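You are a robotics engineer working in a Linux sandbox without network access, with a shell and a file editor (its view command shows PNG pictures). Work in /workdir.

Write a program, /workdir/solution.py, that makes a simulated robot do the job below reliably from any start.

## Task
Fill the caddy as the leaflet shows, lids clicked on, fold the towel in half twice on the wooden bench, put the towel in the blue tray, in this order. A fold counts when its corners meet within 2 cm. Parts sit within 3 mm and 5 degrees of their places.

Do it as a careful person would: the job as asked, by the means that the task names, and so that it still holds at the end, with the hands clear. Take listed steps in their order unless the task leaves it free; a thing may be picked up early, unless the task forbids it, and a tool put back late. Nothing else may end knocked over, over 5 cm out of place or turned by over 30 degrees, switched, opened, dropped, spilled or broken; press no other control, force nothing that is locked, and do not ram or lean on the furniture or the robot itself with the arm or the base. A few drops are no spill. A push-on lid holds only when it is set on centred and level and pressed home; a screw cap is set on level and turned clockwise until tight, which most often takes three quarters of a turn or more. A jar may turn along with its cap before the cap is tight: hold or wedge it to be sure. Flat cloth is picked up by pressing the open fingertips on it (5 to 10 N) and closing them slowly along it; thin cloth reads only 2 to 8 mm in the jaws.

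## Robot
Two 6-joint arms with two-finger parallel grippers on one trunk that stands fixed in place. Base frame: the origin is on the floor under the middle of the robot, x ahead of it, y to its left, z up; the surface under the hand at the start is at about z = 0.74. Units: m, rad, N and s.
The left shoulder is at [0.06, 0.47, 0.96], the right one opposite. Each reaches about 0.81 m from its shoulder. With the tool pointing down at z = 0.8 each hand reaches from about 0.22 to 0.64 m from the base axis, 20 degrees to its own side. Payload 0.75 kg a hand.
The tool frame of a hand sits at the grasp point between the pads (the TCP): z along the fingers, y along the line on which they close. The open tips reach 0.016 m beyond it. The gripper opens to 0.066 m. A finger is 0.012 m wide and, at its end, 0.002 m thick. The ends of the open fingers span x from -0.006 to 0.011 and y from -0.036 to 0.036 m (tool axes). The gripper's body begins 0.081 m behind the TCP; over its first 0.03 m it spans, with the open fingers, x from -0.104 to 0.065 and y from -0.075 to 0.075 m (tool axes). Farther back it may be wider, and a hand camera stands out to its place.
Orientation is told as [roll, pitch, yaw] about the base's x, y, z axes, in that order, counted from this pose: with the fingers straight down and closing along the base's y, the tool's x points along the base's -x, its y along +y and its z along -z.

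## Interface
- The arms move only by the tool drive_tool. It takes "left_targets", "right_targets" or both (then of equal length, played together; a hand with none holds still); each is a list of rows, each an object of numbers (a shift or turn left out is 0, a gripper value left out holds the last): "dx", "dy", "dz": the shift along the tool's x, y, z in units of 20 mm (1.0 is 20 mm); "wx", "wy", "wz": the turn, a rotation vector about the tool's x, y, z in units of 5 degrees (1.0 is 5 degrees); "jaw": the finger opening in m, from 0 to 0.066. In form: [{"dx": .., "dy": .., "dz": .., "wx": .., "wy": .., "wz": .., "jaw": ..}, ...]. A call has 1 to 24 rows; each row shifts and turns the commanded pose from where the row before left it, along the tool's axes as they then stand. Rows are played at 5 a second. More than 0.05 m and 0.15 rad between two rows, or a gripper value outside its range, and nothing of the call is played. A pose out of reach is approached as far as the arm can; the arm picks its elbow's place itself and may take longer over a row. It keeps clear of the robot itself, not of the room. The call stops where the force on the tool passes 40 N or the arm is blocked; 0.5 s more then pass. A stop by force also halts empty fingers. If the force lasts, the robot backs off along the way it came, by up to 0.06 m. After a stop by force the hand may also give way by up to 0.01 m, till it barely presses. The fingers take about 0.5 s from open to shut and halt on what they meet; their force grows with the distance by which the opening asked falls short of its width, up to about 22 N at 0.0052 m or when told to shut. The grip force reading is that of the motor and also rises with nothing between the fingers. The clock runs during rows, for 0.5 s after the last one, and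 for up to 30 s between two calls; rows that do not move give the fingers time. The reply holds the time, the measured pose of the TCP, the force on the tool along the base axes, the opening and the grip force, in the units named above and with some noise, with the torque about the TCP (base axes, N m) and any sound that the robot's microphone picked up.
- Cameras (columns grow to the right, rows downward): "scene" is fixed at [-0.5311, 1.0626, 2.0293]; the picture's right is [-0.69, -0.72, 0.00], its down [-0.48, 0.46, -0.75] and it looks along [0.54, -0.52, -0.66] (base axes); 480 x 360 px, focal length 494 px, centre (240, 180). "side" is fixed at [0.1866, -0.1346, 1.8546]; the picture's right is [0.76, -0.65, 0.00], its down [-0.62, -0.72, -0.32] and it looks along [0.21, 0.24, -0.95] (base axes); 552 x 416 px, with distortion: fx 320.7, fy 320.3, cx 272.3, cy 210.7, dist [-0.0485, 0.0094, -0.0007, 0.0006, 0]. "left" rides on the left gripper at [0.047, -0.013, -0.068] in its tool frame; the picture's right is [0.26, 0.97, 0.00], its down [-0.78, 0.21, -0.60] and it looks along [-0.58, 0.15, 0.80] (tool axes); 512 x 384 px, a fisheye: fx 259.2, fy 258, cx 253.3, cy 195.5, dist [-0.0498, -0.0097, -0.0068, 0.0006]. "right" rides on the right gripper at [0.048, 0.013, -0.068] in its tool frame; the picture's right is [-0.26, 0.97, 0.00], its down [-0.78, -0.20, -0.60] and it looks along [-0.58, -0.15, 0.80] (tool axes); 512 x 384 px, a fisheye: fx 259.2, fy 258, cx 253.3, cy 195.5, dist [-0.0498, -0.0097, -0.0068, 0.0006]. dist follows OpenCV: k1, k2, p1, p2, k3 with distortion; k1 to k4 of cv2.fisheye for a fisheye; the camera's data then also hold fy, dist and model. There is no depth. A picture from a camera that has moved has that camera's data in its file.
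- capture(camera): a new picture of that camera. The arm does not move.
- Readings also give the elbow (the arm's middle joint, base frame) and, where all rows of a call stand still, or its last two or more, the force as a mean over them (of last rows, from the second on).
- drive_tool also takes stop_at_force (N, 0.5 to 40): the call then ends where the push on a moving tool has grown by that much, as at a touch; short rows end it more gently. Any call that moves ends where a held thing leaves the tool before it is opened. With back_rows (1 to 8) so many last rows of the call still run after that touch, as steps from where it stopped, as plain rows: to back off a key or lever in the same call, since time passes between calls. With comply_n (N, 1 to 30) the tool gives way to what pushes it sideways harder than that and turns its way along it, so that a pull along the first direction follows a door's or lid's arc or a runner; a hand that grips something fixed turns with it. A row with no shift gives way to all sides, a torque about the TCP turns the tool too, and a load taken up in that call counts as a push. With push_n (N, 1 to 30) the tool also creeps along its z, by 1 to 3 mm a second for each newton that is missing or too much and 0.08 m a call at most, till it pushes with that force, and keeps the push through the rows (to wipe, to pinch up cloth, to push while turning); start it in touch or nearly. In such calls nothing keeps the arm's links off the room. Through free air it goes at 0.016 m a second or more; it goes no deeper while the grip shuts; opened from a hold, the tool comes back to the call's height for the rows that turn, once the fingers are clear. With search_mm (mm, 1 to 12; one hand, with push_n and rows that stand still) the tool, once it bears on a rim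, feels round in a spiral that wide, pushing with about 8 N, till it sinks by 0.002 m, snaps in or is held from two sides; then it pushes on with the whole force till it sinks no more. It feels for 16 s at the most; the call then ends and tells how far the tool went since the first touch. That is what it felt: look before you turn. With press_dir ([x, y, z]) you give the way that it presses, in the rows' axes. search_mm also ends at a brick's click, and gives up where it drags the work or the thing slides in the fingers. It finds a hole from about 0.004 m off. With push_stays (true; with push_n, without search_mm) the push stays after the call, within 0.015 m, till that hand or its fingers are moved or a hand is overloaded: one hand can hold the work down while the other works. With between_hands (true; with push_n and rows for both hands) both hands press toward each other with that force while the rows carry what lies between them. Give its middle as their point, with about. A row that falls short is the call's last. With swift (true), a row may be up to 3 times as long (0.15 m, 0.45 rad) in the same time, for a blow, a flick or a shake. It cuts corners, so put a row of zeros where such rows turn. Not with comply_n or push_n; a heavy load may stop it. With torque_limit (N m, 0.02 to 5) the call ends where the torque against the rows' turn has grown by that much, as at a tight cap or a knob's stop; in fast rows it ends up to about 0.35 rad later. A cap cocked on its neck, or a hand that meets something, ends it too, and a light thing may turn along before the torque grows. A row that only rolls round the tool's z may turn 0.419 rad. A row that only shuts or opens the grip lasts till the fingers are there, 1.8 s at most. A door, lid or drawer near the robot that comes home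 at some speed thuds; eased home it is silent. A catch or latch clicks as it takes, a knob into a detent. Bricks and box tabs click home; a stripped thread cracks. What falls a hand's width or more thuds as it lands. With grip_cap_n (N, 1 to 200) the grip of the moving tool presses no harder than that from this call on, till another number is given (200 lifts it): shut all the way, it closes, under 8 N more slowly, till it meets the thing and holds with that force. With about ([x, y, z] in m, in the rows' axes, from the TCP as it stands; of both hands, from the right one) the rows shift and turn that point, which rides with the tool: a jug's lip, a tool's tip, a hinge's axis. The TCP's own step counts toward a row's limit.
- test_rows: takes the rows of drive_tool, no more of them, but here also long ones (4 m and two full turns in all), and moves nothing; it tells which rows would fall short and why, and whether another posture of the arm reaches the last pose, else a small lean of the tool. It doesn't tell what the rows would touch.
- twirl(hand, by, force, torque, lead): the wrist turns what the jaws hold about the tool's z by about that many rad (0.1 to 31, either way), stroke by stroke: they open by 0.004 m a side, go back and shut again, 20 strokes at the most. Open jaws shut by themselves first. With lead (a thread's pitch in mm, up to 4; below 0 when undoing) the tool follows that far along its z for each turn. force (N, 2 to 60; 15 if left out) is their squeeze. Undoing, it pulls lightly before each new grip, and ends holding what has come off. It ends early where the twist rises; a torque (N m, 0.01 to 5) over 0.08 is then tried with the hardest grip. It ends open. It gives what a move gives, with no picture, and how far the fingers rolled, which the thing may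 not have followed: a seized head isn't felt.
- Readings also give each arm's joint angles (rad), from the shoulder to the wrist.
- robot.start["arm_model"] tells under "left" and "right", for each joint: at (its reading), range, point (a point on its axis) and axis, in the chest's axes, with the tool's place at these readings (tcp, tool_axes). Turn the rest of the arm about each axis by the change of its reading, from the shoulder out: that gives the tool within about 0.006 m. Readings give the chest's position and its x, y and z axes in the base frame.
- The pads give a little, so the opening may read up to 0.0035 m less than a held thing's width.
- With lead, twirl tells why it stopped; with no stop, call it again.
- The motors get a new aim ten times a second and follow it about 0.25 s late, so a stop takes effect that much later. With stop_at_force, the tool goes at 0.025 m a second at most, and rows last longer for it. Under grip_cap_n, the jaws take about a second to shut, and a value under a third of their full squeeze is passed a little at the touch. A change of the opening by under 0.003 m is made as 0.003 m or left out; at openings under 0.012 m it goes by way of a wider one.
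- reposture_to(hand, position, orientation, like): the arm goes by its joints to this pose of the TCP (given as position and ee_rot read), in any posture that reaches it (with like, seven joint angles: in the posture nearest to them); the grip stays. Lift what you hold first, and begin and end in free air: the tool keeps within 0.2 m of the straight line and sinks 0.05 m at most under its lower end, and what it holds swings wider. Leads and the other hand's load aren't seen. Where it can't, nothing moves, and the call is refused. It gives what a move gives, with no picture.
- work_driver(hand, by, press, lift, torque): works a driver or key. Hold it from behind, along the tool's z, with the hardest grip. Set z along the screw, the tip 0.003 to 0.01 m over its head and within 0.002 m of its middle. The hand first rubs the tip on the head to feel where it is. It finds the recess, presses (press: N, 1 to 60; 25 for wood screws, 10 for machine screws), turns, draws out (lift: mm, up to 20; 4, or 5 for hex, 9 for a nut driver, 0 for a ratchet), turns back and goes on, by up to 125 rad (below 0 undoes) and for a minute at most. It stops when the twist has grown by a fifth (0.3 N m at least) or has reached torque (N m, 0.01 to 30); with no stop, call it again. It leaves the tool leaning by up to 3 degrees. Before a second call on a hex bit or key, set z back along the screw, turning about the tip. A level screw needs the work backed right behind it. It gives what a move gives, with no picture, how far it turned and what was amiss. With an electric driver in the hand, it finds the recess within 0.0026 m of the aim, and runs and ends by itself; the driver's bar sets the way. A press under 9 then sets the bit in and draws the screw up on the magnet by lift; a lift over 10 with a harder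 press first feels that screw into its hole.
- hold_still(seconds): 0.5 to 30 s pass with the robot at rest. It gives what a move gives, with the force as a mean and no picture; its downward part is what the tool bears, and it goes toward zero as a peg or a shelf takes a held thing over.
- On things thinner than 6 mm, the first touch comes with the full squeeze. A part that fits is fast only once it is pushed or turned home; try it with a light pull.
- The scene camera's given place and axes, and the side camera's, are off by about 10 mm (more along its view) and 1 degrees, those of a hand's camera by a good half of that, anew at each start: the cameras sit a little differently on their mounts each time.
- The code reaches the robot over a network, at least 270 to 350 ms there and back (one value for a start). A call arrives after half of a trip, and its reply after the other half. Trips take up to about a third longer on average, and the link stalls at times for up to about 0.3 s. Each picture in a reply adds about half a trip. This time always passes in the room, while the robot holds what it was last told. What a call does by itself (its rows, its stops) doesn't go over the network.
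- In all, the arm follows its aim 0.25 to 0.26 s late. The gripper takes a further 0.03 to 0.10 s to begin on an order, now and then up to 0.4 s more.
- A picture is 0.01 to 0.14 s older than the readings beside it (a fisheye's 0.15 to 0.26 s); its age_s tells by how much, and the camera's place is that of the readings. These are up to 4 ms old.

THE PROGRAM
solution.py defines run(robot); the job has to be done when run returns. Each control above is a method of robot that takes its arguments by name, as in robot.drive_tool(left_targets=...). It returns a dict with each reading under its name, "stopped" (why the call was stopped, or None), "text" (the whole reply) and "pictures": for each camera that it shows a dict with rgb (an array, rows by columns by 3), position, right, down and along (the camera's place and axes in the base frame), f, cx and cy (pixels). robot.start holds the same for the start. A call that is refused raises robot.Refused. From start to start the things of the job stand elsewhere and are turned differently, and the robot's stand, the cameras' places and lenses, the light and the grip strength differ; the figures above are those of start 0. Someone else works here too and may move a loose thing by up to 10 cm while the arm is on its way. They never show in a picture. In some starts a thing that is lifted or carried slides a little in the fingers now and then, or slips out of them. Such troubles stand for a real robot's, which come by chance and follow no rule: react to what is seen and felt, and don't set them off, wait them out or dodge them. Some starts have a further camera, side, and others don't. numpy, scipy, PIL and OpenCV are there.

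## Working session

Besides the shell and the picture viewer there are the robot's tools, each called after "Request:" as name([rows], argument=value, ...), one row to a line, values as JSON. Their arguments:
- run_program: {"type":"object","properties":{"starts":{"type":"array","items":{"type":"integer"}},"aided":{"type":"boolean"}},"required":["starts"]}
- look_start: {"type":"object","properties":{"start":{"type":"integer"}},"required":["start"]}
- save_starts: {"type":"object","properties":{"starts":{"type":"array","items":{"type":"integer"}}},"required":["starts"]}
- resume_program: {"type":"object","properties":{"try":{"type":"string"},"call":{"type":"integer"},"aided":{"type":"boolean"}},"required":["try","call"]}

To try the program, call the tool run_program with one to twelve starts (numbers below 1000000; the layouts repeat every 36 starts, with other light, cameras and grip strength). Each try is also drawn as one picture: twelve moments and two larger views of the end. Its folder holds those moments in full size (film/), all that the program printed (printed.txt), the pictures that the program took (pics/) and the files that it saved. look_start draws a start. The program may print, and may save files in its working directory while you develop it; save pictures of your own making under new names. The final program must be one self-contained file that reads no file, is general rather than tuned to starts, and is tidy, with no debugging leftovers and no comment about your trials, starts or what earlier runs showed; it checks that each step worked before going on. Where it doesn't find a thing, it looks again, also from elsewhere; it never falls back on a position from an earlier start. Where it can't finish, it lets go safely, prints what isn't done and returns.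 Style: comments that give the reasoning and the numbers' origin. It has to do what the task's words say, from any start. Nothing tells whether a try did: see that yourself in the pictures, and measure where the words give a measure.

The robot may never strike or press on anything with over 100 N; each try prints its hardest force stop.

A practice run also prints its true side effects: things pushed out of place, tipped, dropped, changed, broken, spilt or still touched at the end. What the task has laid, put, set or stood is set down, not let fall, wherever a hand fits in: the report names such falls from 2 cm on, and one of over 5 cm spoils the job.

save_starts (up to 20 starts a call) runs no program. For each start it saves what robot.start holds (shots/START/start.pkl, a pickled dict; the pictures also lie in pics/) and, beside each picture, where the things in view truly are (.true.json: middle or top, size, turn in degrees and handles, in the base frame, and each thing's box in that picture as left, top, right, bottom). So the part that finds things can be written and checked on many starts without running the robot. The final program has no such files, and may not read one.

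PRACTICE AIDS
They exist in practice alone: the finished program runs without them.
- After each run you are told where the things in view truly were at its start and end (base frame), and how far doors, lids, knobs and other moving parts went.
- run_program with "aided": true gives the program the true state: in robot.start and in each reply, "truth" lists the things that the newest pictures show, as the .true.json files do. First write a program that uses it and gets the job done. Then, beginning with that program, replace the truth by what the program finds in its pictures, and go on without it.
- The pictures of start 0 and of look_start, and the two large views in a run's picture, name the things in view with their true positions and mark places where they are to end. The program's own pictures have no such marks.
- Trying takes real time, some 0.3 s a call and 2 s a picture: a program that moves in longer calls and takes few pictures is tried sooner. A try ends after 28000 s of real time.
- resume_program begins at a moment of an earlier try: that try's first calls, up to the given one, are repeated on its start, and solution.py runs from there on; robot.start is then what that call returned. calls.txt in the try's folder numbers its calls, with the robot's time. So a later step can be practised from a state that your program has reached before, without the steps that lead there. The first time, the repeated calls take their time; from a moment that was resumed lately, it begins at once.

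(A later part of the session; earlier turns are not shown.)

```bash
cd /workdir; ls; wc -l src/*.py; cat solution.py; cat src/a_base.py
```

```text
dev
pics
runs
shots
solution.py
src
start0
tab.py
view
  487 src/a_base.py
  107 src/b_calib.py
  239 src/c_shapes.py
   72 src/d_find.py
  102 src/e_clothsee.py
  107 src/f_cloth.py
  176 src/g_towel.py
  401 src/h_caddy.py
 1691 total
exec(open('/workdir/dev/x.py').read())
def run(robot):
    sp=Spy(robot); rig=Rig(sp); L,R=rig.arms
    try:
        fill_caddy(rig)
        if startno()==0:
            rig.move(L,(at_height(L.goal[0],1.0),None))
            for yaw in (0,90):
                rig.play({L:L.path((np.array([0.42,0.10,0.86]),tool_axes(yaw*DEG)),jaw=0.04,rest=2),R:R.path((np.array([0.42,-0.12,0.90]),tool_axes(90*DEG,45*DEG)),jaw=OPEN,rest=2)} if yaw else {L:L.path((np.array([0.42,0.10,1.0]),TOOL_DOWN),(np.array([0.42,0.10,0.86]),TOOL_DOWN),jaw=0.04,rest=2),R:R.path((np.array([0.42,-0.2,1.0]),tool_axes(90*DEG,20*DEG)),(np.array([0.42,-0.12,0.90]),tool_axes(90*DEG,45*DEG)),jaw=OPEN,rest=2)})
                sp.tag='hand'; rig.look(R)
    finally: sp.save()
import copy
import functools
import math

import cv2
import numpy as np
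from scipy.optimize import least_squares
from scipy.spatial.transform import Rotation

DEG = math.pi / 180
UP = np.array([0.0, 0.0, 1.0])
BENCH_Z = 0.74
OPEN = 0.066    # widest opening of the jaws
TIP = 0.016     # the fingertips reach this far beyond the TCP
TOOL_DOWN = np.diag([-1.0, 1.0, -1.0])
SIDE = {'left': 1, 'right': -1}


class Trouble(Exception):
    """A step cannot be finished; the text says why."""


# ---------------------------------------------------------------- geometry

def turn(vector):
    return cv2.Rodrigues(np.array(vector, float))[0]


def turns(vectors):
    return Rotation.from_rotvec(vectors).as_matrix()


def turn_of(matrix):
    return Rotation.from_matrix(matrix).as_rotvec()


def about_z(angle):
    return turn(UP * angle)


def along(angle):
    return np.array([math.cos(angle), math.sin(angle), 0.0])


def angle_of(vector):
    return math.atan2(vector[1], vector[0])


def wrap(angle, period=2 * math.pi):
    return (angle + period / 2) % period - period / 2


def unit(vector):
    return vector / (np.linalg.norm(vector, axis=-1, keepdims=True) + 1e-12)


def either(found, expected):
    return expected if found is None else found


def at_height(point, z):
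    return np.array([point[0], point[1], z])


def tool_axes(yaw=0.0, lean=0.0, towards=None):
    """Fingers down and turned by yaw, then leaned so that they point towards that bearing."""
    towards = yaw if towards is None else towards
    return turn(np.cross(along(towards), UP) * lean) @ about_z(yaw) @ TOOL_DOWN


def between(first, last, count, jaw):
    """So many rows (position, axes, jaw) that lead evenly from one pose to the other."""
    twist = turn_of(last[1] @ first[1].T)
    return [(first[0] + (last[0] - first[0]) * t, turn(twist * t) @ first[1], jaw)
            for t in np.arange(1, count + 1) / count]


class Camera:
    """A hand camera (OpenCV's fisheye model) at a place."""

    def __init__(self, lens, position, axes):
        self.lens, self.position, self.axes = lens, position, axes
        self.focal = np.array([lens['f'], lens['fy']])
        self.centre = np.array([lens['cx'], lens['cy']])

    def moved(self, shift=0.0, twist=(0.0, 0.0, 0.0)):
        return Camera(self.lens, self.position + shift, turn(twist) @ self.axes)

    def _stretch(self, angle):
        square, k = np.minimum(angle, 1.35) ** 2, self.lens['dist']   # the series fails past 1.35 rad
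        return 1 + square * (k[0] + square * (k[1] + square * (k[2] + square * k[3])))

    def project(self, points):
        local = (points - self.position) @ self.axes
        radius = np.hypot(local[..., 0], local[..., 1]) + 1e-12
        angle = np.arctan2(radius, local[..., 2])
        return local[..., :2] * (angle * self._stretch(angle) / radius)[..., None] * self.focal + self.centre

    def rays(self, pixels):
        flat = (np.asarray(pixels, float) - self.centre) / self.focal
        angle = radius = np.linalg.norm(flat, axis=-1, keepdims=True) + 1e-12
        for _ in range(10):
            angle = radius / self._stretch(angle)
        return np.concatenate([flat * np.sin(angle) / radius, np.cos(angle)], -1) @ self.axes.T

    def on_plane(self, pixels, z=BENCH_Z):
        rays = self.rays(pixels)
        return self.position + rays * (z - self.position[2]) / np.minimum(rays[..., 2:], -1e-3)


def sample(image, pixels, border=cv2.BORDER_REPLICATE):
    """The image's values at these pixel places (any array of them), interpolated."""
    flat = np.asarray(pixels, np.float32).reshape(-1, 2)
    count = len(flat)
    rows = np.resize(flat, (count // 1000 + 1, 1000, 2))    # remap takes under 32767 a side
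    values = cv2.remap(image, rows, None, cv2.INTER_LINEAR, borderMode=border)
    return values.reshape(-1, *image.shape[2:])[:count].reshape(pixels.shape[:-1] + image.shape[2:])


def fill_hull(mask, pixels, value=1):
    corners = np.round(np.clip(pixels, -3000, 3000) * 8).astype(np.int32).reshape(-1, 2)
    cv2.fillConvexPoly(mask, cv2.convexHull(corners), value, shift=3)


def grow(mask, pixels):
    """The mask widened by so many pixels, or narrowed if the number is negative."""
    disc = cv2.getStructuringElement(cv2.MORPH_ELLIPSE, (2 * abs(pixels) + 1,) * 2)
    return (cv2.dilate if pixels > 0 else cv2.erode)(mask.astype(np.uint8), disc) > 0


# ---------------------------------------------------------------- the gripper as its own camera sees it

def finger_edges():
    """Points and directions along the outline of the open fingers' ends, and each one's side."""
    corners = np.array([[[8.61, 1, 16], [14.67, 14.03, -14]],       # mm, tool axes, from the pad's face;
                        [[8.61, 0, 16], [-1.31, 0, 16]],            # measured in the hand cameras' pictures
                        [[-1.31, 0, 16], [-11.78, 2.75, -14]]]) / 1000 + [0, OPEN / 2, 0]
    steps = np.linspace(0.15, 0.85, 9)[:, None]
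    points = np.vstack([a + (b - a) * steps for a, b in corners])
    ways = np.repeat(unit(corners[:, 1] - corners[:, 0]) * [[-1], [1], [1]], len(steps), 0)
    mirror = [1, -1, 1]
    return np.vstack([points * mirror, points]), np.vstack([ways * mirror, ways]), np.repeat([-1, 1], len(points))


def find_mount(picture, side):
    """The camera's true place on the gripper (tool axes), from the black fingers' outline."""
    axes = np.array([[0.256 * side, 0.967, 0], [-0.776, 0.205 * side, -0.596], [-0.576, 0.153 * side, 0.803]]).T
    told = Camera(picture, np.array([0.0475, -0.0126 * side, -0.0685]), Rotation.from_matrix(axes).as_matrix())
    light = cv2.GaussianBlur(picture['rgb'].astype(np.float32), (0, 0), 0.7).max(-1)
    points, ways, sides = finger_edges()

    def outline(x):
        camera = told.moved(x[:3], x[3:])
        pixels = camera.project(points)
        tangent = unit(camera.project(points + ways * 1e-3) - pixels)
        return pixels, tangent[:, ::-1] * [-1, 1] * sides[:, None]

    # Mounts are off by 5 mm or so, which is many pixels at this range: search a grid first.
    grid = np.mgrid[-20:21:2, -20:21:2, -24:25:3].reshape(3, -1).T / 1000
    normals = outline(np.zeros(6))[1][::2]
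    pixels = told.project(points[::2] - grid[:, None])
    soft = np.log(cv2.GaussianBlur(light, (0, 0), 1.5) + 15)
    contrast = sample(soft, pixels + 4 * normals) - sample(soft, pixels - 4 * normals)
    x = np.r_[grid[np.argmax(contrast.sum(1))], 0, 0, 0]
    for span in (8, 4, 2):
        pixels, normals = outline(x)
        steps = np.arange(-span - 1.5, span + 1.51, 0.25)
        profile = sample(light, pixels[:, None] + normals[:, None] * steps[:, None])
        rise = (profile[:, 6:] - profile[:, :-6]) / (profile[:, :-6] + 60) ** 0.3
        found = pixels + normals * steps[3:-3][np.argmax(rise, 1), None]
        x = least_squares(lambda x: np.r_[((outline(x)[0] - found) * normals).sum(1), x[:3] * 43, x[3:] * 250],
                          x, loss='soft_l1', x_scale=1e-3).x
    return told.moved(x[:3], x[3:])


# Sections through a finger from its tip back: z, x from and to, y from and to (mm, from the pad's face).
FINGER = np.array([[16, -1.5, 8.7, 0, 1.5], [-14, -12, 14.8, 2, 14.2], [-42, -21, 25, 5, 29], [-70, -30, 27, 8, 40]])


def finger_sections(opening):
    """Corners of the sections of both fingers (finger, section, corner, xyz) in tool axes."""
    one = np.array([[[x, y + opening * 500, z] for x in (x0, x1) for y in (y0, y1)] for z, x0, x1, y0, y1 in FINGER])
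    return np.array([one, one * [1, -1, 1]]) / 1000


def hidden_pixels(mount, opening, shape):
    """Where a hand camera sees its own fingers, or nothing as the lens's circle ends."""
    mask = np.zeros(shape, np.uint8)
    for finger in finger_sections(opening):
        for a, b in zip(finger, finger[1:]):
            for t in (0, 0.25, 0.5, 0.75):
                fill_hull(mask, mount.project(np.vstack([a + (b - a) * t, a + (b - a) * (t + 0.25)])))
    rows, columns = np.indices(shape)
    return (mask > 0) | (np.hypot(columns - mount.centre[0], rows - mount.centre[1]) > 0.96 * mount.focal[0])


# ---------------------------------------------------------------- the arms

# Friction holds a joint until its command is this far ahead (measured by stepping to and fro).
PLAY = np.array([0.27, 0.40, 0.45, 0.10, 0.05, 0.30]) * DEG
STIFFNESS = np.array([250, 250, 227, 100, 70, 70])    # N m per rad, measured by pressing on the bench
LOWEST_ELBOW = np.array([0.302, 0.047])     # out and up from the shoulder at that joint's end (from the arm's model)
FOREARM = 0.30
SPARE_REACH = 0.018     # kept for droop and control


def camera_place(picture):
    axes = np.array([picture['right'], picture['down'], picture['along']]).T
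    return np.array(picture['position']), Rotation.from_matrix(axes).as_matrix()


class Arm:
    """One arm: its kinematics, its last readings and what is known about their error."""

    def __init__(self, name, start):
        self.name, self.side = name, SIDE[name]
        self.shoulder = np.array([0.06, 0.47 * self.side, 0.96])
        model = start['arm_model'][name]
        self.real = [i for i, axis in enumerate(model['axis']) if np.linalg.norm(axis) > 0.5]   # one is a dummy
        self.joint_axes, self.joint_points, self.zero, self.limits = (
            np.array(model[key], float)[self.real] for key in ('axis', 'point', 'at', 'range'))
        chest = np.array(start['chest position'])
        self.joint_points += chest
        self.tool = np.array(model['tcp']) + chest, Rotation.from_matrix(np.array(model['tool_axes']).T).as_matrix()
        self.hand_length = np.linalg.norm(np.cross(self.tool[0] - self.joint_points[4], self.joint_axes[4]))
        self.mount = find_mount(start['pictures'][name], self.side)
        self.wrist_error = np.zeros(3)
        self.wood = None
        self.read(start)
        position, axes = camera_place(start['pictures'][name])
        self.from_camera = axes.T @ (self.reading[0] - position), axes.T @ self.reading[1]
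        self.jaw, self.droop = OPEN, np.zeros(6)
        self.halt()
        self.command = self.reading[0], TOOL_DOWN    # the hands start out told to point straight down

    def read(self, reply):
        def value(key):
            return np.array(reply[f'{self.name}_{key}'], float)
        self.reading = value('position'), Rotation.from_euler('xyz', value('ee_rot')).as_matrix() @ TOOL_DOWN
        self.joints, self.force = value('joint angles')[self.real], value('contact_force')
        self.opening = float(value('opening'))

    def read_camera(self, picture):
        """A picture tells the newest pose; the arm creeps on for a moment after a move."""
        position, axes = camera_place(picture)
        self.reading = position + axes @ self.from_camera[0], axes @ self.from_camera[1]

    def forward(self, joints):
        """The tool's position, axes and Jacobian at these joint angles."""
        axes, shift, spins, pivots = np.eye(3), np.zeros(3), [], []
        for axis, point, angle in zip(self.joint_axes, self.joint_points, joints - self.zero):
            spins.append(axes @ axis)
            pivots.append(axes @ point + shift)
            step = turn(axis * angle)
            shift, axes = shift + axes @ (point - step @ point), axes @ step
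        position = axes @ self.tool[0] + shift
        return position, axes @ self.tool[1], np.vstack([np.cross(spins, position - pivots).T, np.array(spins).T])

    def inverse(self, position, axes, joints):
        """Joint angles near the given ones for this pose, and whether they reach it."""
        for _ in range(30):
            here, facing, jacobian = self.forward(joints)
            error = np.r_[position - here, turn_of(axes @ facing.T)]
            if np.abs(error).max() < 2e-5:
                return joints, True
            step = np.linalg.solve(jacobian.T @ jacobian + 1e-5 * np.eye(6), jacobian.T @ error)
            joints = joints + step / max(1.0, np.abs(step).max() / 0.4)
        return joints, False

    def wrist_axes(self, joints):
        return self.forward(joints)[2][3:, 3:].T

    def skew(self, joints):
        """The turn from the read to the true tool axes. It acts like offsets of the three wrist joints."""
        first, second, third = map(turn, self.wrist_axes(joints) * self.wrist_error[:, None])
        return first @ second @ third

    @property
    def position(self):
        return self.reading[0]

    @property
    def axes(self):
        return self.skew(self.joints) @ self.reading[1]

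    def solve(self, position, axes, joints):
        """The joint readings at which the tool truly has this pose, and whether the arm gets there."""
        for _ in range(2):
            joints, reached = self.inverse(position, self.skew(joints).T @ axes, joints)
        return joints, reached

    def spare_reach(self, position, axes):
        """How much farther out the wrist could go than it is in this true pose."""
        skew = about_z(angle_of(position - self.shoulder) - angle_of(self.position - self.shoulder))
        skew = skew @ self.skew(self.joints) @ skew.T
        wrist = position - skew.T @ axes[:, 2] * self.hand_length - self.shoulder
        wrist = np.array([math.hypot(*wrist[:2]), wrist[2]])
        if angle_of(wrist) > angle_of(LOWEST_ELBOW):
            return np.linalg.norm(LOWEST_ELBOW) + FOREARM - np.linalg.norm(wrist)
        return FOREARM - np.linalg.norm(wrist - LOWEST_ELBOW) if wrist[0] > LOWEST_ELBOW[0] else FOREARM

    def leaned(self, position, axes, way=None):
        """These axes, with the fingers leaned along that way (or outward) just enough to reach the position."""
        way = unit((position - self.shoulder) * [1, 1, 0]) if way is None else way
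        for lean in np.arange(0, 60 * DEG, DEG):
            leaning = turn(np.cross(way, UP) * lean) @ axes
            if self.spare_reach(position, leaning) >= SPARE_REACH:
                break
        return leaning

    def row(self, position, axes, jaw, push=0.0):
        """The drive_tool row to this true pose, pressing down with so many newtons.

        The command leads each joint by its friction, its droop and what it gives under the push.
        """
        joints, _ = self.solve(position, axes, self.aim)
        self.lead = np.clip(self.lead + 20 * (joints - self.aim), -PLAY, PLAY)
        jacobian = self.forward(joints)[2]
        extra = jacobian @ (self.lead + self.droop - push * jacobian[2] / STIFFNESS)
        shift = self.command[1].T @ (position + extra[:3] - self.command[0])
        twist = turn_of(self.command[1].T @ turn(extra[3:]) @ self.skew(joints).T @ axes)
        # A row may step 0.05 m and 0.15 rad; what is left over goes into the next one.
        shift, twist = (step / max(1.0, np.linalg.norm(step) / most) for step, most in ((shift, 0.049), (twist, 0.147)))
        self.command = self.command[0] + self.command[1] @ shift, self.command[1] @ turn(twist)
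        self.aim, self.goal, self.jaw = joints, (position, axes), jaw
        values = (*(shift / 0.02), *(twist / (5 * DEG)), jaw)
        return dict(zip(('dx', 'dy', 'dz', 'wx', 'wy', 'wz', 'jaw'), map(float, values)))

    def learn_droop(self):
        """In free air, whatever the joints miss their aim by is droop."""
        joints, _ = self.inverse(*self.reading, self.joints)
        self.droop = np.clip(self.droop + self.aim - joints, -3 * DEG, 3 * DEG)
        self.aim = joints

    def halt(self):
        """After a stop the robot takes the measured pose as its command."""
        self.command, self.goal, self.lead = self.reading, (self.position, self.axes), np.zeros(6)
        self.aim, _ = self.inverse(*self.reading, self.joints)

    def path(self, *poses, step=0.035, jaw=None, rest=1):
        """Rows (position, axes, jaw) straight on through these poses; axes of None stay as they are."""
        position, axes = self.goal
        rows = []
        for target, facing in poses:
            twist = np.zeros(3) if facing is None else turn_of(facing @ axes.T)
            count = max(1, math.ceil(np.linalg.norm(target - position) / step), math.ceil(np.linalg.norm(twist) / 0.11))
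            rows += between((position, axes), (target, turn(twist) @ axes), count, self.jaw if jaw is None else jaw)
            position, axes, _ = rows[-1]
        return rows + rows[-1:] * rest


# ---------------------------------------------------------------- pictures

def wood_colour(colours):
    """The yellowest of the common colours on the bench: the towel, tray and leaflet are all bluer than wood."""
    blues = np.arange(-1.2, 0.4, 0.01)
    shares = np.array([np.mean(np.abs(colours[:, 1] - blue) < 0.05) for blue in blues])
    first = np.argmax(shares > min(0.12, 0.9 * shares.max()))
    blue = blues[first + np.argmax(shares[first:first + 15])]
    return np.median(colours[np.abs(colours[:, 1] - blue) < 0.08], 0)


class View:
    """A hand camera's picture with the arm's state at that moment.

    Its tint holds log(R/G), log(B/G) and the mean log brightness, all relative to the bench's wood,
    so that they don't depend on the light or on the camera's colour cast.
    """

    def __init__(self, arm, picture):
        self.arm, self.joints, self.reading, self.opening = arm, arm.joints, arm.reading, arm.opening
        self.rgb = picture['rgb']
        self.hidden = hidden_pixels(arm.mount, arm.opening, self.rgb.shape[:2])
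        self.place(arm.axes)
        logs = np.log(cv2.GaussianBlur(self.rgb.astype(np.float32), (0, 0), 0.8) + 8)
        colours = np.dstack([logs[..., 0] - logs[..., 1], logs[..., 2] - logs[..., 1], logs.mean(-1)])
        if arm.wood is None:
            bench = self.camera.project(np.mgrid[0.3:0.8:0.005, -0.58:0.6:0.005, BENCH_Z:1].reshape(3, -1).T)
            shown = sample((~self.hidden).astype(np.float32), bench, cv2.BORDER_CONSTANT) > 0.99
            arm.wood = wood_colour(sample(colours, bench[shown]))
        self.wood = arm.wood
        for width in (1.3, 1.0, 0.7):
            near = colours[(np.abs(colours - self.wood) < np.array([0.09, 0.15, 0.45]) * width).all(-1) & ~self.hidden]
            if len(near) > 3000:
                self.wood = np.median(near, 0)
        self.tint = (colours - self.wood).astype(np.float32)

    def place(self, axes):
        self.axes = axes
        mount = self.arm.mount
        self.camera = Camera(mount.lens, self.reading[0] + axes @ mount.position, axes @ mount.axes)

    def clear(self):
        """1 where an edge can be measured: away from the fingers and the picture's rim."""
        return np.pad(~grow(self.hidden, 3)[3:-3, 3:-3], 3).astype(np.float32)

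    def smooth(self):
        return cv2.GaussianBlur(self.rgb.astype(np.float32), (0, 0), 0.7)

    def contrast(self):
        """The colour gradient's products xx, xy and yy, scaled so that faint edges count nearly as much as hard ones."""
        soft = cv2.GaussianBlur(self.smooth, (0, 0), 1.0)
        down, right = np.gradient(soft, axis=(0, 1))
        tensor = np.dstack([(a * b).sum(-1) for a, b in ((right, right), (right, down), (down, down))])
        return tensor * self.clear[..., None] / (np.sqrt(tensor[..., :1] + tensor[..., 2:]) + 3) ** 1.3

    def paints(self):
        """For each paint, 1 where it shows and -1 where it doesn't. The limits hold 98 in 100 of its pixels."""
        red, blue, light = np.moveaxis(self.tint, -1, 0)
        warm = (red > 0.14) & (red < 0.55)
        rules = {'red': red > 0.55,
                 'blue': (red < -0.12) & (blue > 0.58),
                 'yellow': (np.abs(red) < 0.14) & (blue < -0.65) & (light > -1.2),
                 'orange': warm & (blue < -0.8) & (light > blue - 0.05),
                 'brown': warm & (blue < -0.25) & (light < np.minimum(blue - 0.05, -0.8)),
                 'white': (red > -0.36) & (red < -0.03) & (blue > 0.12) & (blue < 0.55) & (light > -0.9),
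                 'caddy': (red + 0.27 * blue > 0.07) & (red < 0.4) & (np.abs(blue) < 0.5) & (light < 0.05),
                 'hollow': light < cv2.GaussianBlur(light, (0, 0), 14) - 0.1,
                 'wood': self.is_wood()}
        return {paint: np.where(rule, 1.0, -1.0) for paint, rule in rules.items()}

    def is_wood(self):
        red, blue, light = np.moveaxis(self.tint, -1, 0)
        return (np.abs(red) < 0.085) & (np.abs(blue) < 0.17) & (np.abs(light) < 0.6) & ~self.hidden

    def at(self, points, image):
        """What this image of the view holds where these points show; 0 where they cannot be seen."""
        image = np.where(self.hidden if image.ndim == 2 else self.hidden[..., None], 0, image).astype(np.float32)
        return sample(image, self.camera.project(points), cv2.BORDER_CONSTANT)


# ---------------------------------------------------------------- the robot

class Rig:
    """The robot's controls, in true poses."""

    def __init__(self, robot):
        self.robot = robot
        self.left, self.right = self.arms = [Arm(name, robot.start) for name in SIDE]
        self.text = ''

    def call(self, control, **arguments):
        reply = getattr(self.robot, control)(**arguments)
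        for arm in self.arms:
            arm.read(reply)
        self.text += reply['text']
        return reply

    def play(self, paths, free=True, **options):
        """Plays the arms' paths together. False if the robot stopped short."""
        self.text = ''
        length = max(map(len, paths.values()))
        for first in range(0, length, 24):
            rows = {f'{arm.name}_targets': [arm.row(*path[min(i, len(path) - 1)])
                                            for i in range(first, min(first + 24, length))]
                    for arm, path in paths.items()}
            if self.call('drive_tool', **rows, **options)['stopped'] or 'out of reach' in self.text:
                for arm in paths:
                    arm.halt()
                return False
        if free:
            for arm in paths:
                arm.learn_droop()
        return True

    def move(self, arm, *poses, step=0.035, jaw=None, rest=1, **options):
        return self.play({arm: arm.path(*poses, step=step, jaw=jaw, rest=rest)}, **options)

    def grip(self, arms, openings):
        """Works the fingers through these openings while the arms stay as they are. False if cut short."""
        self.text = ''
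        rows = [{'jaw': float(jaw)} for jaw in openings]
        stopped = self.call('drive_tool', **{f'{arm.name}_targets': rows for arm in arms})['stopped']
        for arm in arms:
            arm.jaw = rows[-1]['jaw']
            if stopped:
                arm.halt()
        return not stopped

    def look(self, arm):
        picture = self.robot.capture(camera=arm.name)['pictures'][arm.name]
        arm.read_camera(picture)
        return View(arm, picture)
```

```bash
cd /workdir; cat src/b_calib.py src/c_shapes.py
```

```text
# ---------------------------------------------------------------- calibration on the bench's edges

# The bench top measures 0.68 by 1.30 m and stands square to the robot, its middle within 0.1 m of the place below.
BENCH_HALF = np.array([0.34, 0.65, 0])
BENCH_MIDDLE = np.array([0.56, 0.03, BENCH_Z])
OUTWARD = np.array([[-1.0, 0, 0], [0, 1, 0], [0, -1, 0]])    # its back edge lies in shadow


def bench_edges(view):
    """For each edge of the bench that the view shows: its outward way and pixels along it."""
    wood = grow(grow(view.is_wood(), -2), 2)
    inner = np.argwhere(grow(wood, -2))[::23, ::-1]
    rim = np.argwhere(wood & ~grow(wood, -1) & ~grow(view.hidden, 4))[:, ::-1]
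    rim = rim[(rim > 5).all(1) & (rim < np.array(wood.shape[::-1]) - 6).all(1)]
    rim, inner = (pixels[view.camera.rays(pixels)[:, 2] < -0.3] for pixels in (rim, inner))
    rim_rays, inner_rays, places = view.camera.rays(rim), view.camera.rays(inner), view.camera.on_plane(rim)
    slack = 0.11 + 0.4 * np.linalg.norm(places - view.camera.position, axis=1) ** 2   # 6 degrees, seen aslant
    smooth = cv2.GaussianBlur(view.rgb.astype(np.float32), (0, 0), 0.8)
    pick = np.random.default_rng(0)
    for outward in OUTWARD:
        near = np.flatnonzero(np.abs((places - BENCH_MIDDLE) @ outward - BENCH_HALF @ np.abs(outward)) < slack)
        if len(near) < 60:
            continue
        # A straight edge and the camera span a plane. Try those through pairs of rim pixels: the bench's
        # edge runs about the right way, has many rim pixels on it and next to no wood beyond it.
        normals = unit(np.cross(*rim_rays[pick.choice(near, (2, 800))]))
        normals *= np.sign(normals @ outward)[:, None]
        square = unit(normals * [1, 1, 0]) @ outward > math.cos(16 * DEG)
        on = np.abs(normals @ rim_rays[near].T) < 0.005
        score = on.sum(1) * square * ((normals @ inner_rays.T > 0.01).mean(1) < 0.01)
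        if score.max() < 60:
            continue
        chosen = near[on[np.argmax(score)]]
        chosen = chosen[np.argsort(places[chosen] @ np.cross(outward, UP))]
        chosen = chosen[np.linspace(0, len(chosen) - 1, 16).astype(int)]
        # The mask ends a little early, as colours blur: go on to the steepest change.
        across = unit(view.camera.project(view.camera.position + rim_rays[chosen] + normals[np.argmax(score)] * 0.01)
                      - rim[chosen])
        steps = np.arange(-2, 4.6, 0.25)
        profile = sample(smooth, rim[chosen, None] + across[:, None] * steps[:, None])
        change = np.linalg.norm(profile[:, 4:] - profile[:, :-4], axis=-1)
        yield outward, rim[chosen] + across * steps[2:-2][np.argmax(change, 1), None]


def calibrate(views):
    """Finds each arm's wrist error from views of the bench's edges. Returns the bench's middle."""
    arms = list(dict.fromkeys(view.arm for view in views))
    whose = [arms.index(view.arm) for view in views]
    seen = [(i, outward, ray) for i, view in enumerate(views)
            for outward, pixels in bench_edges(view) for ray in view.arm.mount.rays(pixels)]
    index, outward, rays = (np.array(column) for column in zip(*seen))
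    spins = np.array([view.arm.wrist_axes(view.joints) for view in views])
    positions, readings = (np.array([view.reading[k] for view in views]) for k in (0, 1))
    mounts = np.array([view.arm.mount.position for view in views])
    size = 2 + 6 * len(arms)

    # The unknowns count in their expected sizes: the bench's place 0.1 m, wrist offsets 3 degrees,
    # the mount's turn 0.5 degrees, and a single view's own error 0.6 degrees and 2 mm.
    def unpack(x):
        per_arm, per_view = x[2:size].reshape(-1, 6), x[size:].reshape(-1, 6)
        return (BENCH_MIDDLE + np.r_[x[:2], 0] * 0.1, per_arm[:, :3] * 3 * DEG, per_arm[:, 3:] * 0.5 * DEG,
                per_view[:, :3] * 0.6 * DEG, per_view[:, 3:] * 0.002)

    def tool_turns(wrists, strays):
        first, second, third = (turns(spins[:, k] * wrists[whose, k, None]) for k in range(3))
        return turns(strays) @ first @ second @ third @ readings

    def residuals(x):
        middle, wrists, twists, strays, shifts = unpack(x)
        axes = tool_turns(wrists, strays)
        eyes = (positions + shifts + np.einsum('nij,nj->ni', axes, mounts))[index]
        gap = ((middle - eyes) * outward).sum(1) + np.abs(outward) @ BENCH_HALF
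        normals = unit(outward * (eyes[:, 2:] - BENCH_Z) + UP * gap[:, None])
        miss = np.einsum('nij,nj,ni->n', (axes @ turns(twists)[whose])[index], rays, normals) / 0.004
        return np.r_[x, miss / (1 + (miss / limit) ** 2) ** 0.45]

    x = np.zeros(size + 6 * len(views))
    for limit in (30, 6, 2):    # pixels; ever less weight for what lies far off
        x = least_squares(residuals, x, method='lm', ftol=1e-3).x
    middle, wrists, twists, strays, _ = unpack(x)
    for arm, wrist, twist in zip(arms, wrists, twists):
        arm.wrist_error, arm.mount = wrist, arm.mount.moved(twist=twist)
        arm.wood = np.median([view.wood for view in views if view.arm is arm], 0)
        arm.goal = arm.position, arm.axes
    for view, axes in zip(views, tool_turns(wrists, strays)):
        view.place(axes)
    calibrate.debug = x[size:].reshape(-1, 6), residuals(x)[len(x):], index, outward, twists  #D
    return middle


# Where the left hand looks from (the right one mirrors it): place, yaw and lean. Between them they show
# the whole working area and two edges of the bench, with each wrist joint turned differently.
LOOKOUTS = [((0.30, 0.22, 1.06), -10, -10), ((0.32, 0.38, 1.02), -40, 0), ((0.47, 0.28, 1.03), -100, 0)]


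def survey(rig, shift=(0, 0, 0)):
    """Looks over the bench with both hands and calibrates them on the way. Returns the views."""
    views = []
    for place, yaw, lean in LOOKOUTS:
        rig.play({arm: arm.path((np.add(place, shift) * [1, arm.side, 1], tool_axes(yaw * DEG * arm.side, lean * DEG)),
                                jaw=OPEN, rest=2) for arm in rig.arms})
        rig.robot.tag='cal'  #D
        views += [rig.look(arm) for arm in rig.arms]
    rig.bench = calibrate(views)
    return views


# ---------------------------------------------------------------- the rigid things and their edges

class Solid:
    """A rigid thing: the middle of its foot, and its axes with z up through it."""

    def __init__(self, foot, axes=np.eye(3)):
        self.foot, self.axes = np.array(foot, float), axes

    def local(self, points):
        return (points - self.foot) @ self.axes

    def world(self, points):
        return np.asarray(points) @ self.axes.T + self.foot

    def at(self, foot, axes=None):
        twin = copy.copy(self)
        twin.foot, twin.axes = np.array(foot, float), either(axes, self.axes)
        return twin

    def gap(self, points):
        """About how far these points are from the surface; negative inside."""
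        return self.local_gap(self.local(points))


def circle(radius, z, angles):
    """Points of a level circle, and its direction at each."""
    cos, sin, zero = np.cos(angles), np.sin(angles), np.zeros(len(angles))
    return np.c_[radius * cos, radius * sin, zero + z], np.c_[-sin, cos, zero]


def line(start, end, spacing=0.003):
    """Points along a straight edge, and its direction at each."""
    start, end = np.array(start, float), np.array(end, float)
    count = max(1, round(np.linalg.norm(end - start) / spacing))
    return start + (end - start) * (np.arange(count)[:, None] + 0.5) / count, np.tile(unit(end - start), (count, 1))


# Outlines from the foot up: height and radius (mm), and the paint from there on. Fitted to close-up pictures.
BOTTLE = [(0, 18.5, 'body'), (1.5, 20, 'body'), (51, 20, 'white'), (73.3, 20, 'body'), (78, 20, 'body'),
          (84, 18.7, 'body'), (89.2, 15.7, 'body'), (89.3, 11.9, 'white'), (100.5, 11.9, 'white'), (100.6, 5, 'white'),
          (118, 2, 'white')]
SHAKER = [(0, 18, 'body'), (2, 20, 'body'), (28.5, 20, 'white'), (51, 20, 'body'), (55, 20, 'body'), (56, 19, 'body'),
          (56.1, 16.7, 'white'), (62.5, 16.7, 'white'), (64, 15.2, 'white')]
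BOTTLE_LID = [(0, 15.05, 'body'), (33.2, 15.05, 'body'), (33.7, 14.55, 'body')]
SHAKER_LID = [(0, 20.3, 'body'), (12.9, 20.3, 'body'), (14.4, 18.8, 'body')]


class Part(Solid):
    """A bottle, shaker or lid: a turned shape."""

    def __init__(self, name, outline, colour):
        super().__init__([0, 0, BENCH_Z])
        self.name, self.colour = name, colour
        self.levels, self.radii = np.array([row[:2] for row in outline], float).T / 1000
        self.paints = [colour if row[2] == 'body' else row[2] for row in outline]
        self.height, self.radius = self.levels[-1], self.radii.max()
        self.slopes = np.diff(self.radii) / np.diff(self.levels)

    def local_gap(self, points):
        radius, z = np.hypot(points[..., 0], points[..., 1])[..., None], points[..., 2:]
        within = np.clip(z, self.levels[:-1], self.levels[1:])
        out = radius - self.radii[:-1] - self.slopes * (within - self.levels[:-1])
        return np.where(within == z, out / np.hypot(1, self.slopes), np.hypot(np.maximum(out, 0), z - within)).min(-1)

    def edges(self, eye):
        """The outline as seen from the eye, and the borders between paints (all in the part's axes)."""
        distance, bearing = math.hypot(*eye[:2]), angle_of(eye)
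        # A stretch faces the eye at those angles from the eye's bearing whose cosine is over this limit.
        limits = (self.radii[:-1] + self.slopes * (eye[2] - self.levels[:-1])) / distance
        found = []
        for k in np.flatnonzero((np.abs(limits) < 1) & (np.diff(self.levels) > 0.002)):
            for angle in bearing + np.array([-1, 1]) * math.acos(limits[k]):
                found.append(line(*(along(angle) * self.radii[i] + UP * self.levels[i] for i in (k, k + 1))))
        limits = np.r_[np.sign(eye[2]) * 2, limits, np.sign(self.height - eye[2]) * 2]    # with the foot and the top
        for k, (z, radius) in enumerate(zip(self.levels, self.radii)):
            angles = np.linspace(-math.pi, math.pi, max(4, round(radius * 2100)), endpoint=False)
            below, above = np.cos(angles) > limits[k], np.cos(angles) > limits[k + 1]
            shown = (below != above) | (below & (k > 0 and self.paints[k] != self.paints[k - 1]))
            found.append(circle(radius, z, bearing + angles[shown]))
        return found

    def hull(self):
        """Points all over its outside."""
        levels = np.unique(np.r_[self.levels, np.arange(0, self.height, 0.015)])
        return np.vstack([circle(np.interp(z, self.levels, self.radii), z, np.arange(16) * 22.5 * DEG)[0] for z in levels])

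    def marks(self):
        """Points that show a paint (weight above 0) or must not, with the x axis towards the eye."""
        near, sides = np.array([-50, 0, 50]) * DEG, np.array([-90, 90]) * DEG
        inside, outside = [], [(circle(self.radius + 0.006, 0, np.zeros(1))[0], self.colour)]
        for k in np.flatnonzero((np.diff(self.levels) > 0.009) & (self.radii[1:] > 0.01)):
            for z in np.linspace(self.levels[k], self.levels[k + 1], 5)[[1, 3]]:
                inside.append((circle(self.radii[k], z, near)[0], self.paints[k]))
                outside.append((circle(self.radii[k] + 0.006, z, sides)[0], self.paints[k]))
        if self.radii[-1] > 0.01:
            inside.append((circle(self.radii[-1] * 0.7, self.height, np.arange(6) * 60 * DEG)[0], self.paints[-1]))
            outside.append((circle(self.radius + 0.006, self.height, np.array([130, 180, 230]) * DEG)[0], self.paints[-1]))
        return [(points, paint, weight * len(points) / sum(len(mark[0]) for mark in marks))
                for marks, weight in ((inside, 1.0), (outside, -0.5)) for points, paint in marks]


class Caddy(Solid):
    """A block with four holes. Its x axis points away from the side that has the label."""
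    HALF, TOP, FLOOR, PITCH, HOLE = 0.066, 0.030, 0.008, 0.031, 0.021
    HOLES = np.array([[1, 1, 0], [1, -1, 0], [-1, 1, 0], [-1, -1, 0]]) * PITCH + UP * FLOOR
    LABEL = np.array([-HALF, 0.043, 0.0255])    # its upper left corner; it is 17 mm high
    name = 'caddy'

    def local_gap(self, points):
        x, y, z = np.abs(points[..., 0]), np.abs(points[..., 1]), points[..., 2]
        block = np.maximum(np.maximum(x, y) - self.HALF, z - self.TOP)
        return np.maximum(block, np.minimum(self.HOLE - np.hypot(x - self.PITCH, y - self.PITCH), z - self.FLOOR))

    def edges(self, eye):
        found = []
        for quarter in range(4):
            way, other = along(quarter * 90 * DEG), along((quarter + 1) * 90 * DEG)
            middle = way * self.HALF + UP * self.TOP
            facing = unit(eye - middle) @ way
            if facing < 0 or quarter != 2:
                found.append(line(middle - other * 0.054, middle + other * 0.054, 0.004))     # the corners are rounded
            elif facing > 0.2:      # the label's upper border outshines the edge above it
                found.append(line(self.LABEL, self.LABEL * [1, -1, 1], 0.004))
            points, ways = circle(self.HOLE, self.TOP, np.arange(0, 360, 10) * DEG)
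            found.append((points + (way + other) * self.PITCH, ways))
        return found

    def hull(self):
        return np.mgrid[-self.HALF:self.HALF:12j, -self.HALF:self.HALF:12j, self.TOP:1].reshape(3, -1).T

    def marks(self):
        def square(half, z):
            return np.array([about_z(quarter * 90 * DEG) @ [half, y, z] for quarter in range(4) for y in (-0.04, 0, 0.04)])
        holes = np.vstack([circle(0.015, self.TOP - self.FLOOR, np.arange(5) * 72 * DEG)[0] + hole for hole in self.HOLES])
        top = np.vstack([square(0.059, self.TOP), square(0.0, self.TOP)])
        return [(top, 'caddy', 0.7), (top, 'hollow', -0.25), (holes, 'hollow', 0.3), (square(0.075, self.TOP), 'caddy', -0.25)]


class Leaflet(Solid):
    """A sheet that stands like a tent, its ridge along y."""
    DEPTH, HALF, HEIGHT = 0.0965, 0.21, 0.265
    name = 'leaflet'

    def local_gap(self, points):
        slope = unit(np.array([self.HEIGHT, self.DEPTH]))
        roof = (np.abs(points[..., 0]) - self.DEPTH) * slope[0] + points[..., 2] * slope[1]
        return np.maximum(np.maximum(roof, points[..., 2] - self.HEIGHT), np.abs(points[..., 1]) - self.HALF)

    def front(self, y, share):
        return [self.DEPTH * (share - 1), y, self.HEIGHT * share]

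    def edges(self, eye):
        corners = [self.front(side * self.HALF, share) for side, share in ((1, 1), (1, 0), (-1, 0), (-1, 1))]
        return [line(a, b, 0.01) for a, b in zip(corners, corners[1:])]

    def hull(self):
        front = np.array([self.front(y, share) for y in np.linspace(-1, 1, 15) * self.HALF for share in np.linspace(0, 1, 24)])
        return np.vstack([front, front * [-1, 1, 1]])

    def marks(self):
        ends, across = (-self.HALF, self.HALF), np.linspace(-0.19, 0.19, 9)
        paper = ([self.front(y * 0.96, share) for y in ends for share in (0.05, 0.15, 0.3, 0.5, 0.7, 0.9)]
                 + [self.front(y, share) for y in across for share in (0.04, 0.5)])
        bench = [[x, y * 1.07, 0] for y in ends for x in np.linspace(-0.1, 0, 5)] + [[-0.108, y, 0] for y in across]
        return [(np.array(paper), 'white', 0.5), (np.array(paper), 'wood', -0.5), (np.array(bench), 'wood', 0.5)]


def unblocked(points, eye, solids, margin):
    """Which of the points the eye sees past these solids, each taken as so much larger."""
    reach = np.geomspace(0.002, 0.25, 40)[:, None]
    rays = points[:, None] + unit(eye - points)[:, None] * reach
    clear = np.ones(len(points), bool)
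    for solid in solids:
        clear &= solid.gap(rays).min(1) > margin
    return clear


def shown_edges(view, solid, others):
    """The solid's edge points that the view shows, as pixels, their normals and the points themselves."""
    camera = view.camera
    points, ways = (np.vstack(column) for column in zip(*solid.edges(solid.local(camera.position))))
    points, ways = solid.world(points), ways @ solid.axes.T
    pixels = camera.project(points)
    shown = sample(view.clear, pixels, cv2.BORDER_CONSTANT) > 0.99
    shown[shown] = (unblocked(points[shown], camera.position, [solid], -0.0002)
                    & unblocked(points[shown], camera.position, others, 0.0015))
    normals = unit(camera.project(points + ways * 1e-4) - pixels)[:, ::-1] * [1, -1]
    return pixels[shown], normals[shown], points[shown]


def fit(view, solid, others, shift, twist, axes=np.eye(3), pivot=None):
    """The solid moved so that its edges lie on those of the picture, and the share of them that then do.

    shift and twist tell how far off its place (m) and turn (rad) may be, along and about the given axes.
    """
    spread = np.r_[shift, twist]
    pivot = solid.foot if pivot is None else pivot

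    def moved(x):
        rotation = turn(axes @ (x[3:] * spread[3:]))
        return solid.at(pivot + axes @ (x[:3] * spread[:3]) + rotation @ (solid.foot - pivot), rotation @ solid.axes)

    def linearised(x):
        pixels, normals, points = shown_edges(view, moved(x), others)
        steps = np.concatenate([np.tile(axes.T[:, None], (1, len(points), 1)), np.cross(axes.T[:, None], points - pivot)])
        return pixels, normals, (view.camera.project(points + steps * 1e-4) - pixels) * (spread / 1e-4)[:, None, None]

    pixels, normals, slopes = linearised(np.zeros(6))
    if len(pixels) < 20:
        return solid, 0.0
    # First many random poses, to find the one that has the most contrast across its edges.
    x = np.zeros(6)
    for scale in (1.0, 0.3):
        tries = x + np.random.default_rng(0).normal(size=(1500, 6)) * scale
        tensor = sample(view.contrast, pixels + np.einsum('tk,kni->tni', tries, slopes))
        across = np.einsum('tnk,nk->tn', tensor, normals[:, [0, 0, 1]] * normals[:, [0, 1, 1]] * [1, 2, 1])
        x = tries[np.argmax(np.sqrt(np.maximum(across, 0)).mean(1) * (1 - 0.004 * (tries ** 2).sum(1)))]
    # Then each point goes to the steepest change of colour near it.
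    for span in (3.0, 2.0, 1.5, 1.5):
        pixels, normals, slopes = linearised(x)
        if len(pixels) < 20:
            return solid, 0.0
        steps = np.arange(-span - 1.25, span + 1.26, 0.25)
        profile = sample(view.smooth, pixels[:, None] + normals[:, None] * steps[:, None])
        change = np.linalg.norm(profile[:, 8:] - profile[:, :-8], axis=-1)
        peak = np.argmax(change[:, 1:-1], 1) + 1
        before, top, after = (change[np.arange(len(peak)), peak + k] for k in (-1, 0, 1))
        misses = steps[4:-4][peak] + 0.125 * np.clip((after - before) / (2 * top - before - after + 1e-6), -1, 1)
        sure = (top >= before) & (top >= after) & (top > 5)
        matrix, step = np.einsum('kni,ni->nk', slopes, normals), np.zeros(6)
        for _ in range(4):      # neighbouring points err alike, so all together count as 40
            weights = sure * np.minimum(top / 20, 1) / (1 + ((misses - matrix @ step) / (span / 3)) ** 2)
            weights = weights * min(1, 40 / len(pixels)) / 0.4 ** 2
            step = np.linalg.solve(matrix.T * weights @ matrix + np.eye(6), matrix.T * weights @ misses - x)
        x = x + step
    fit.debug = pixels, normals, misses - matrix @ step, sure, x  #D
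    return moved(x), np.mean(sure & (np.abs(misses - matrix @ step) < 0.8))
```

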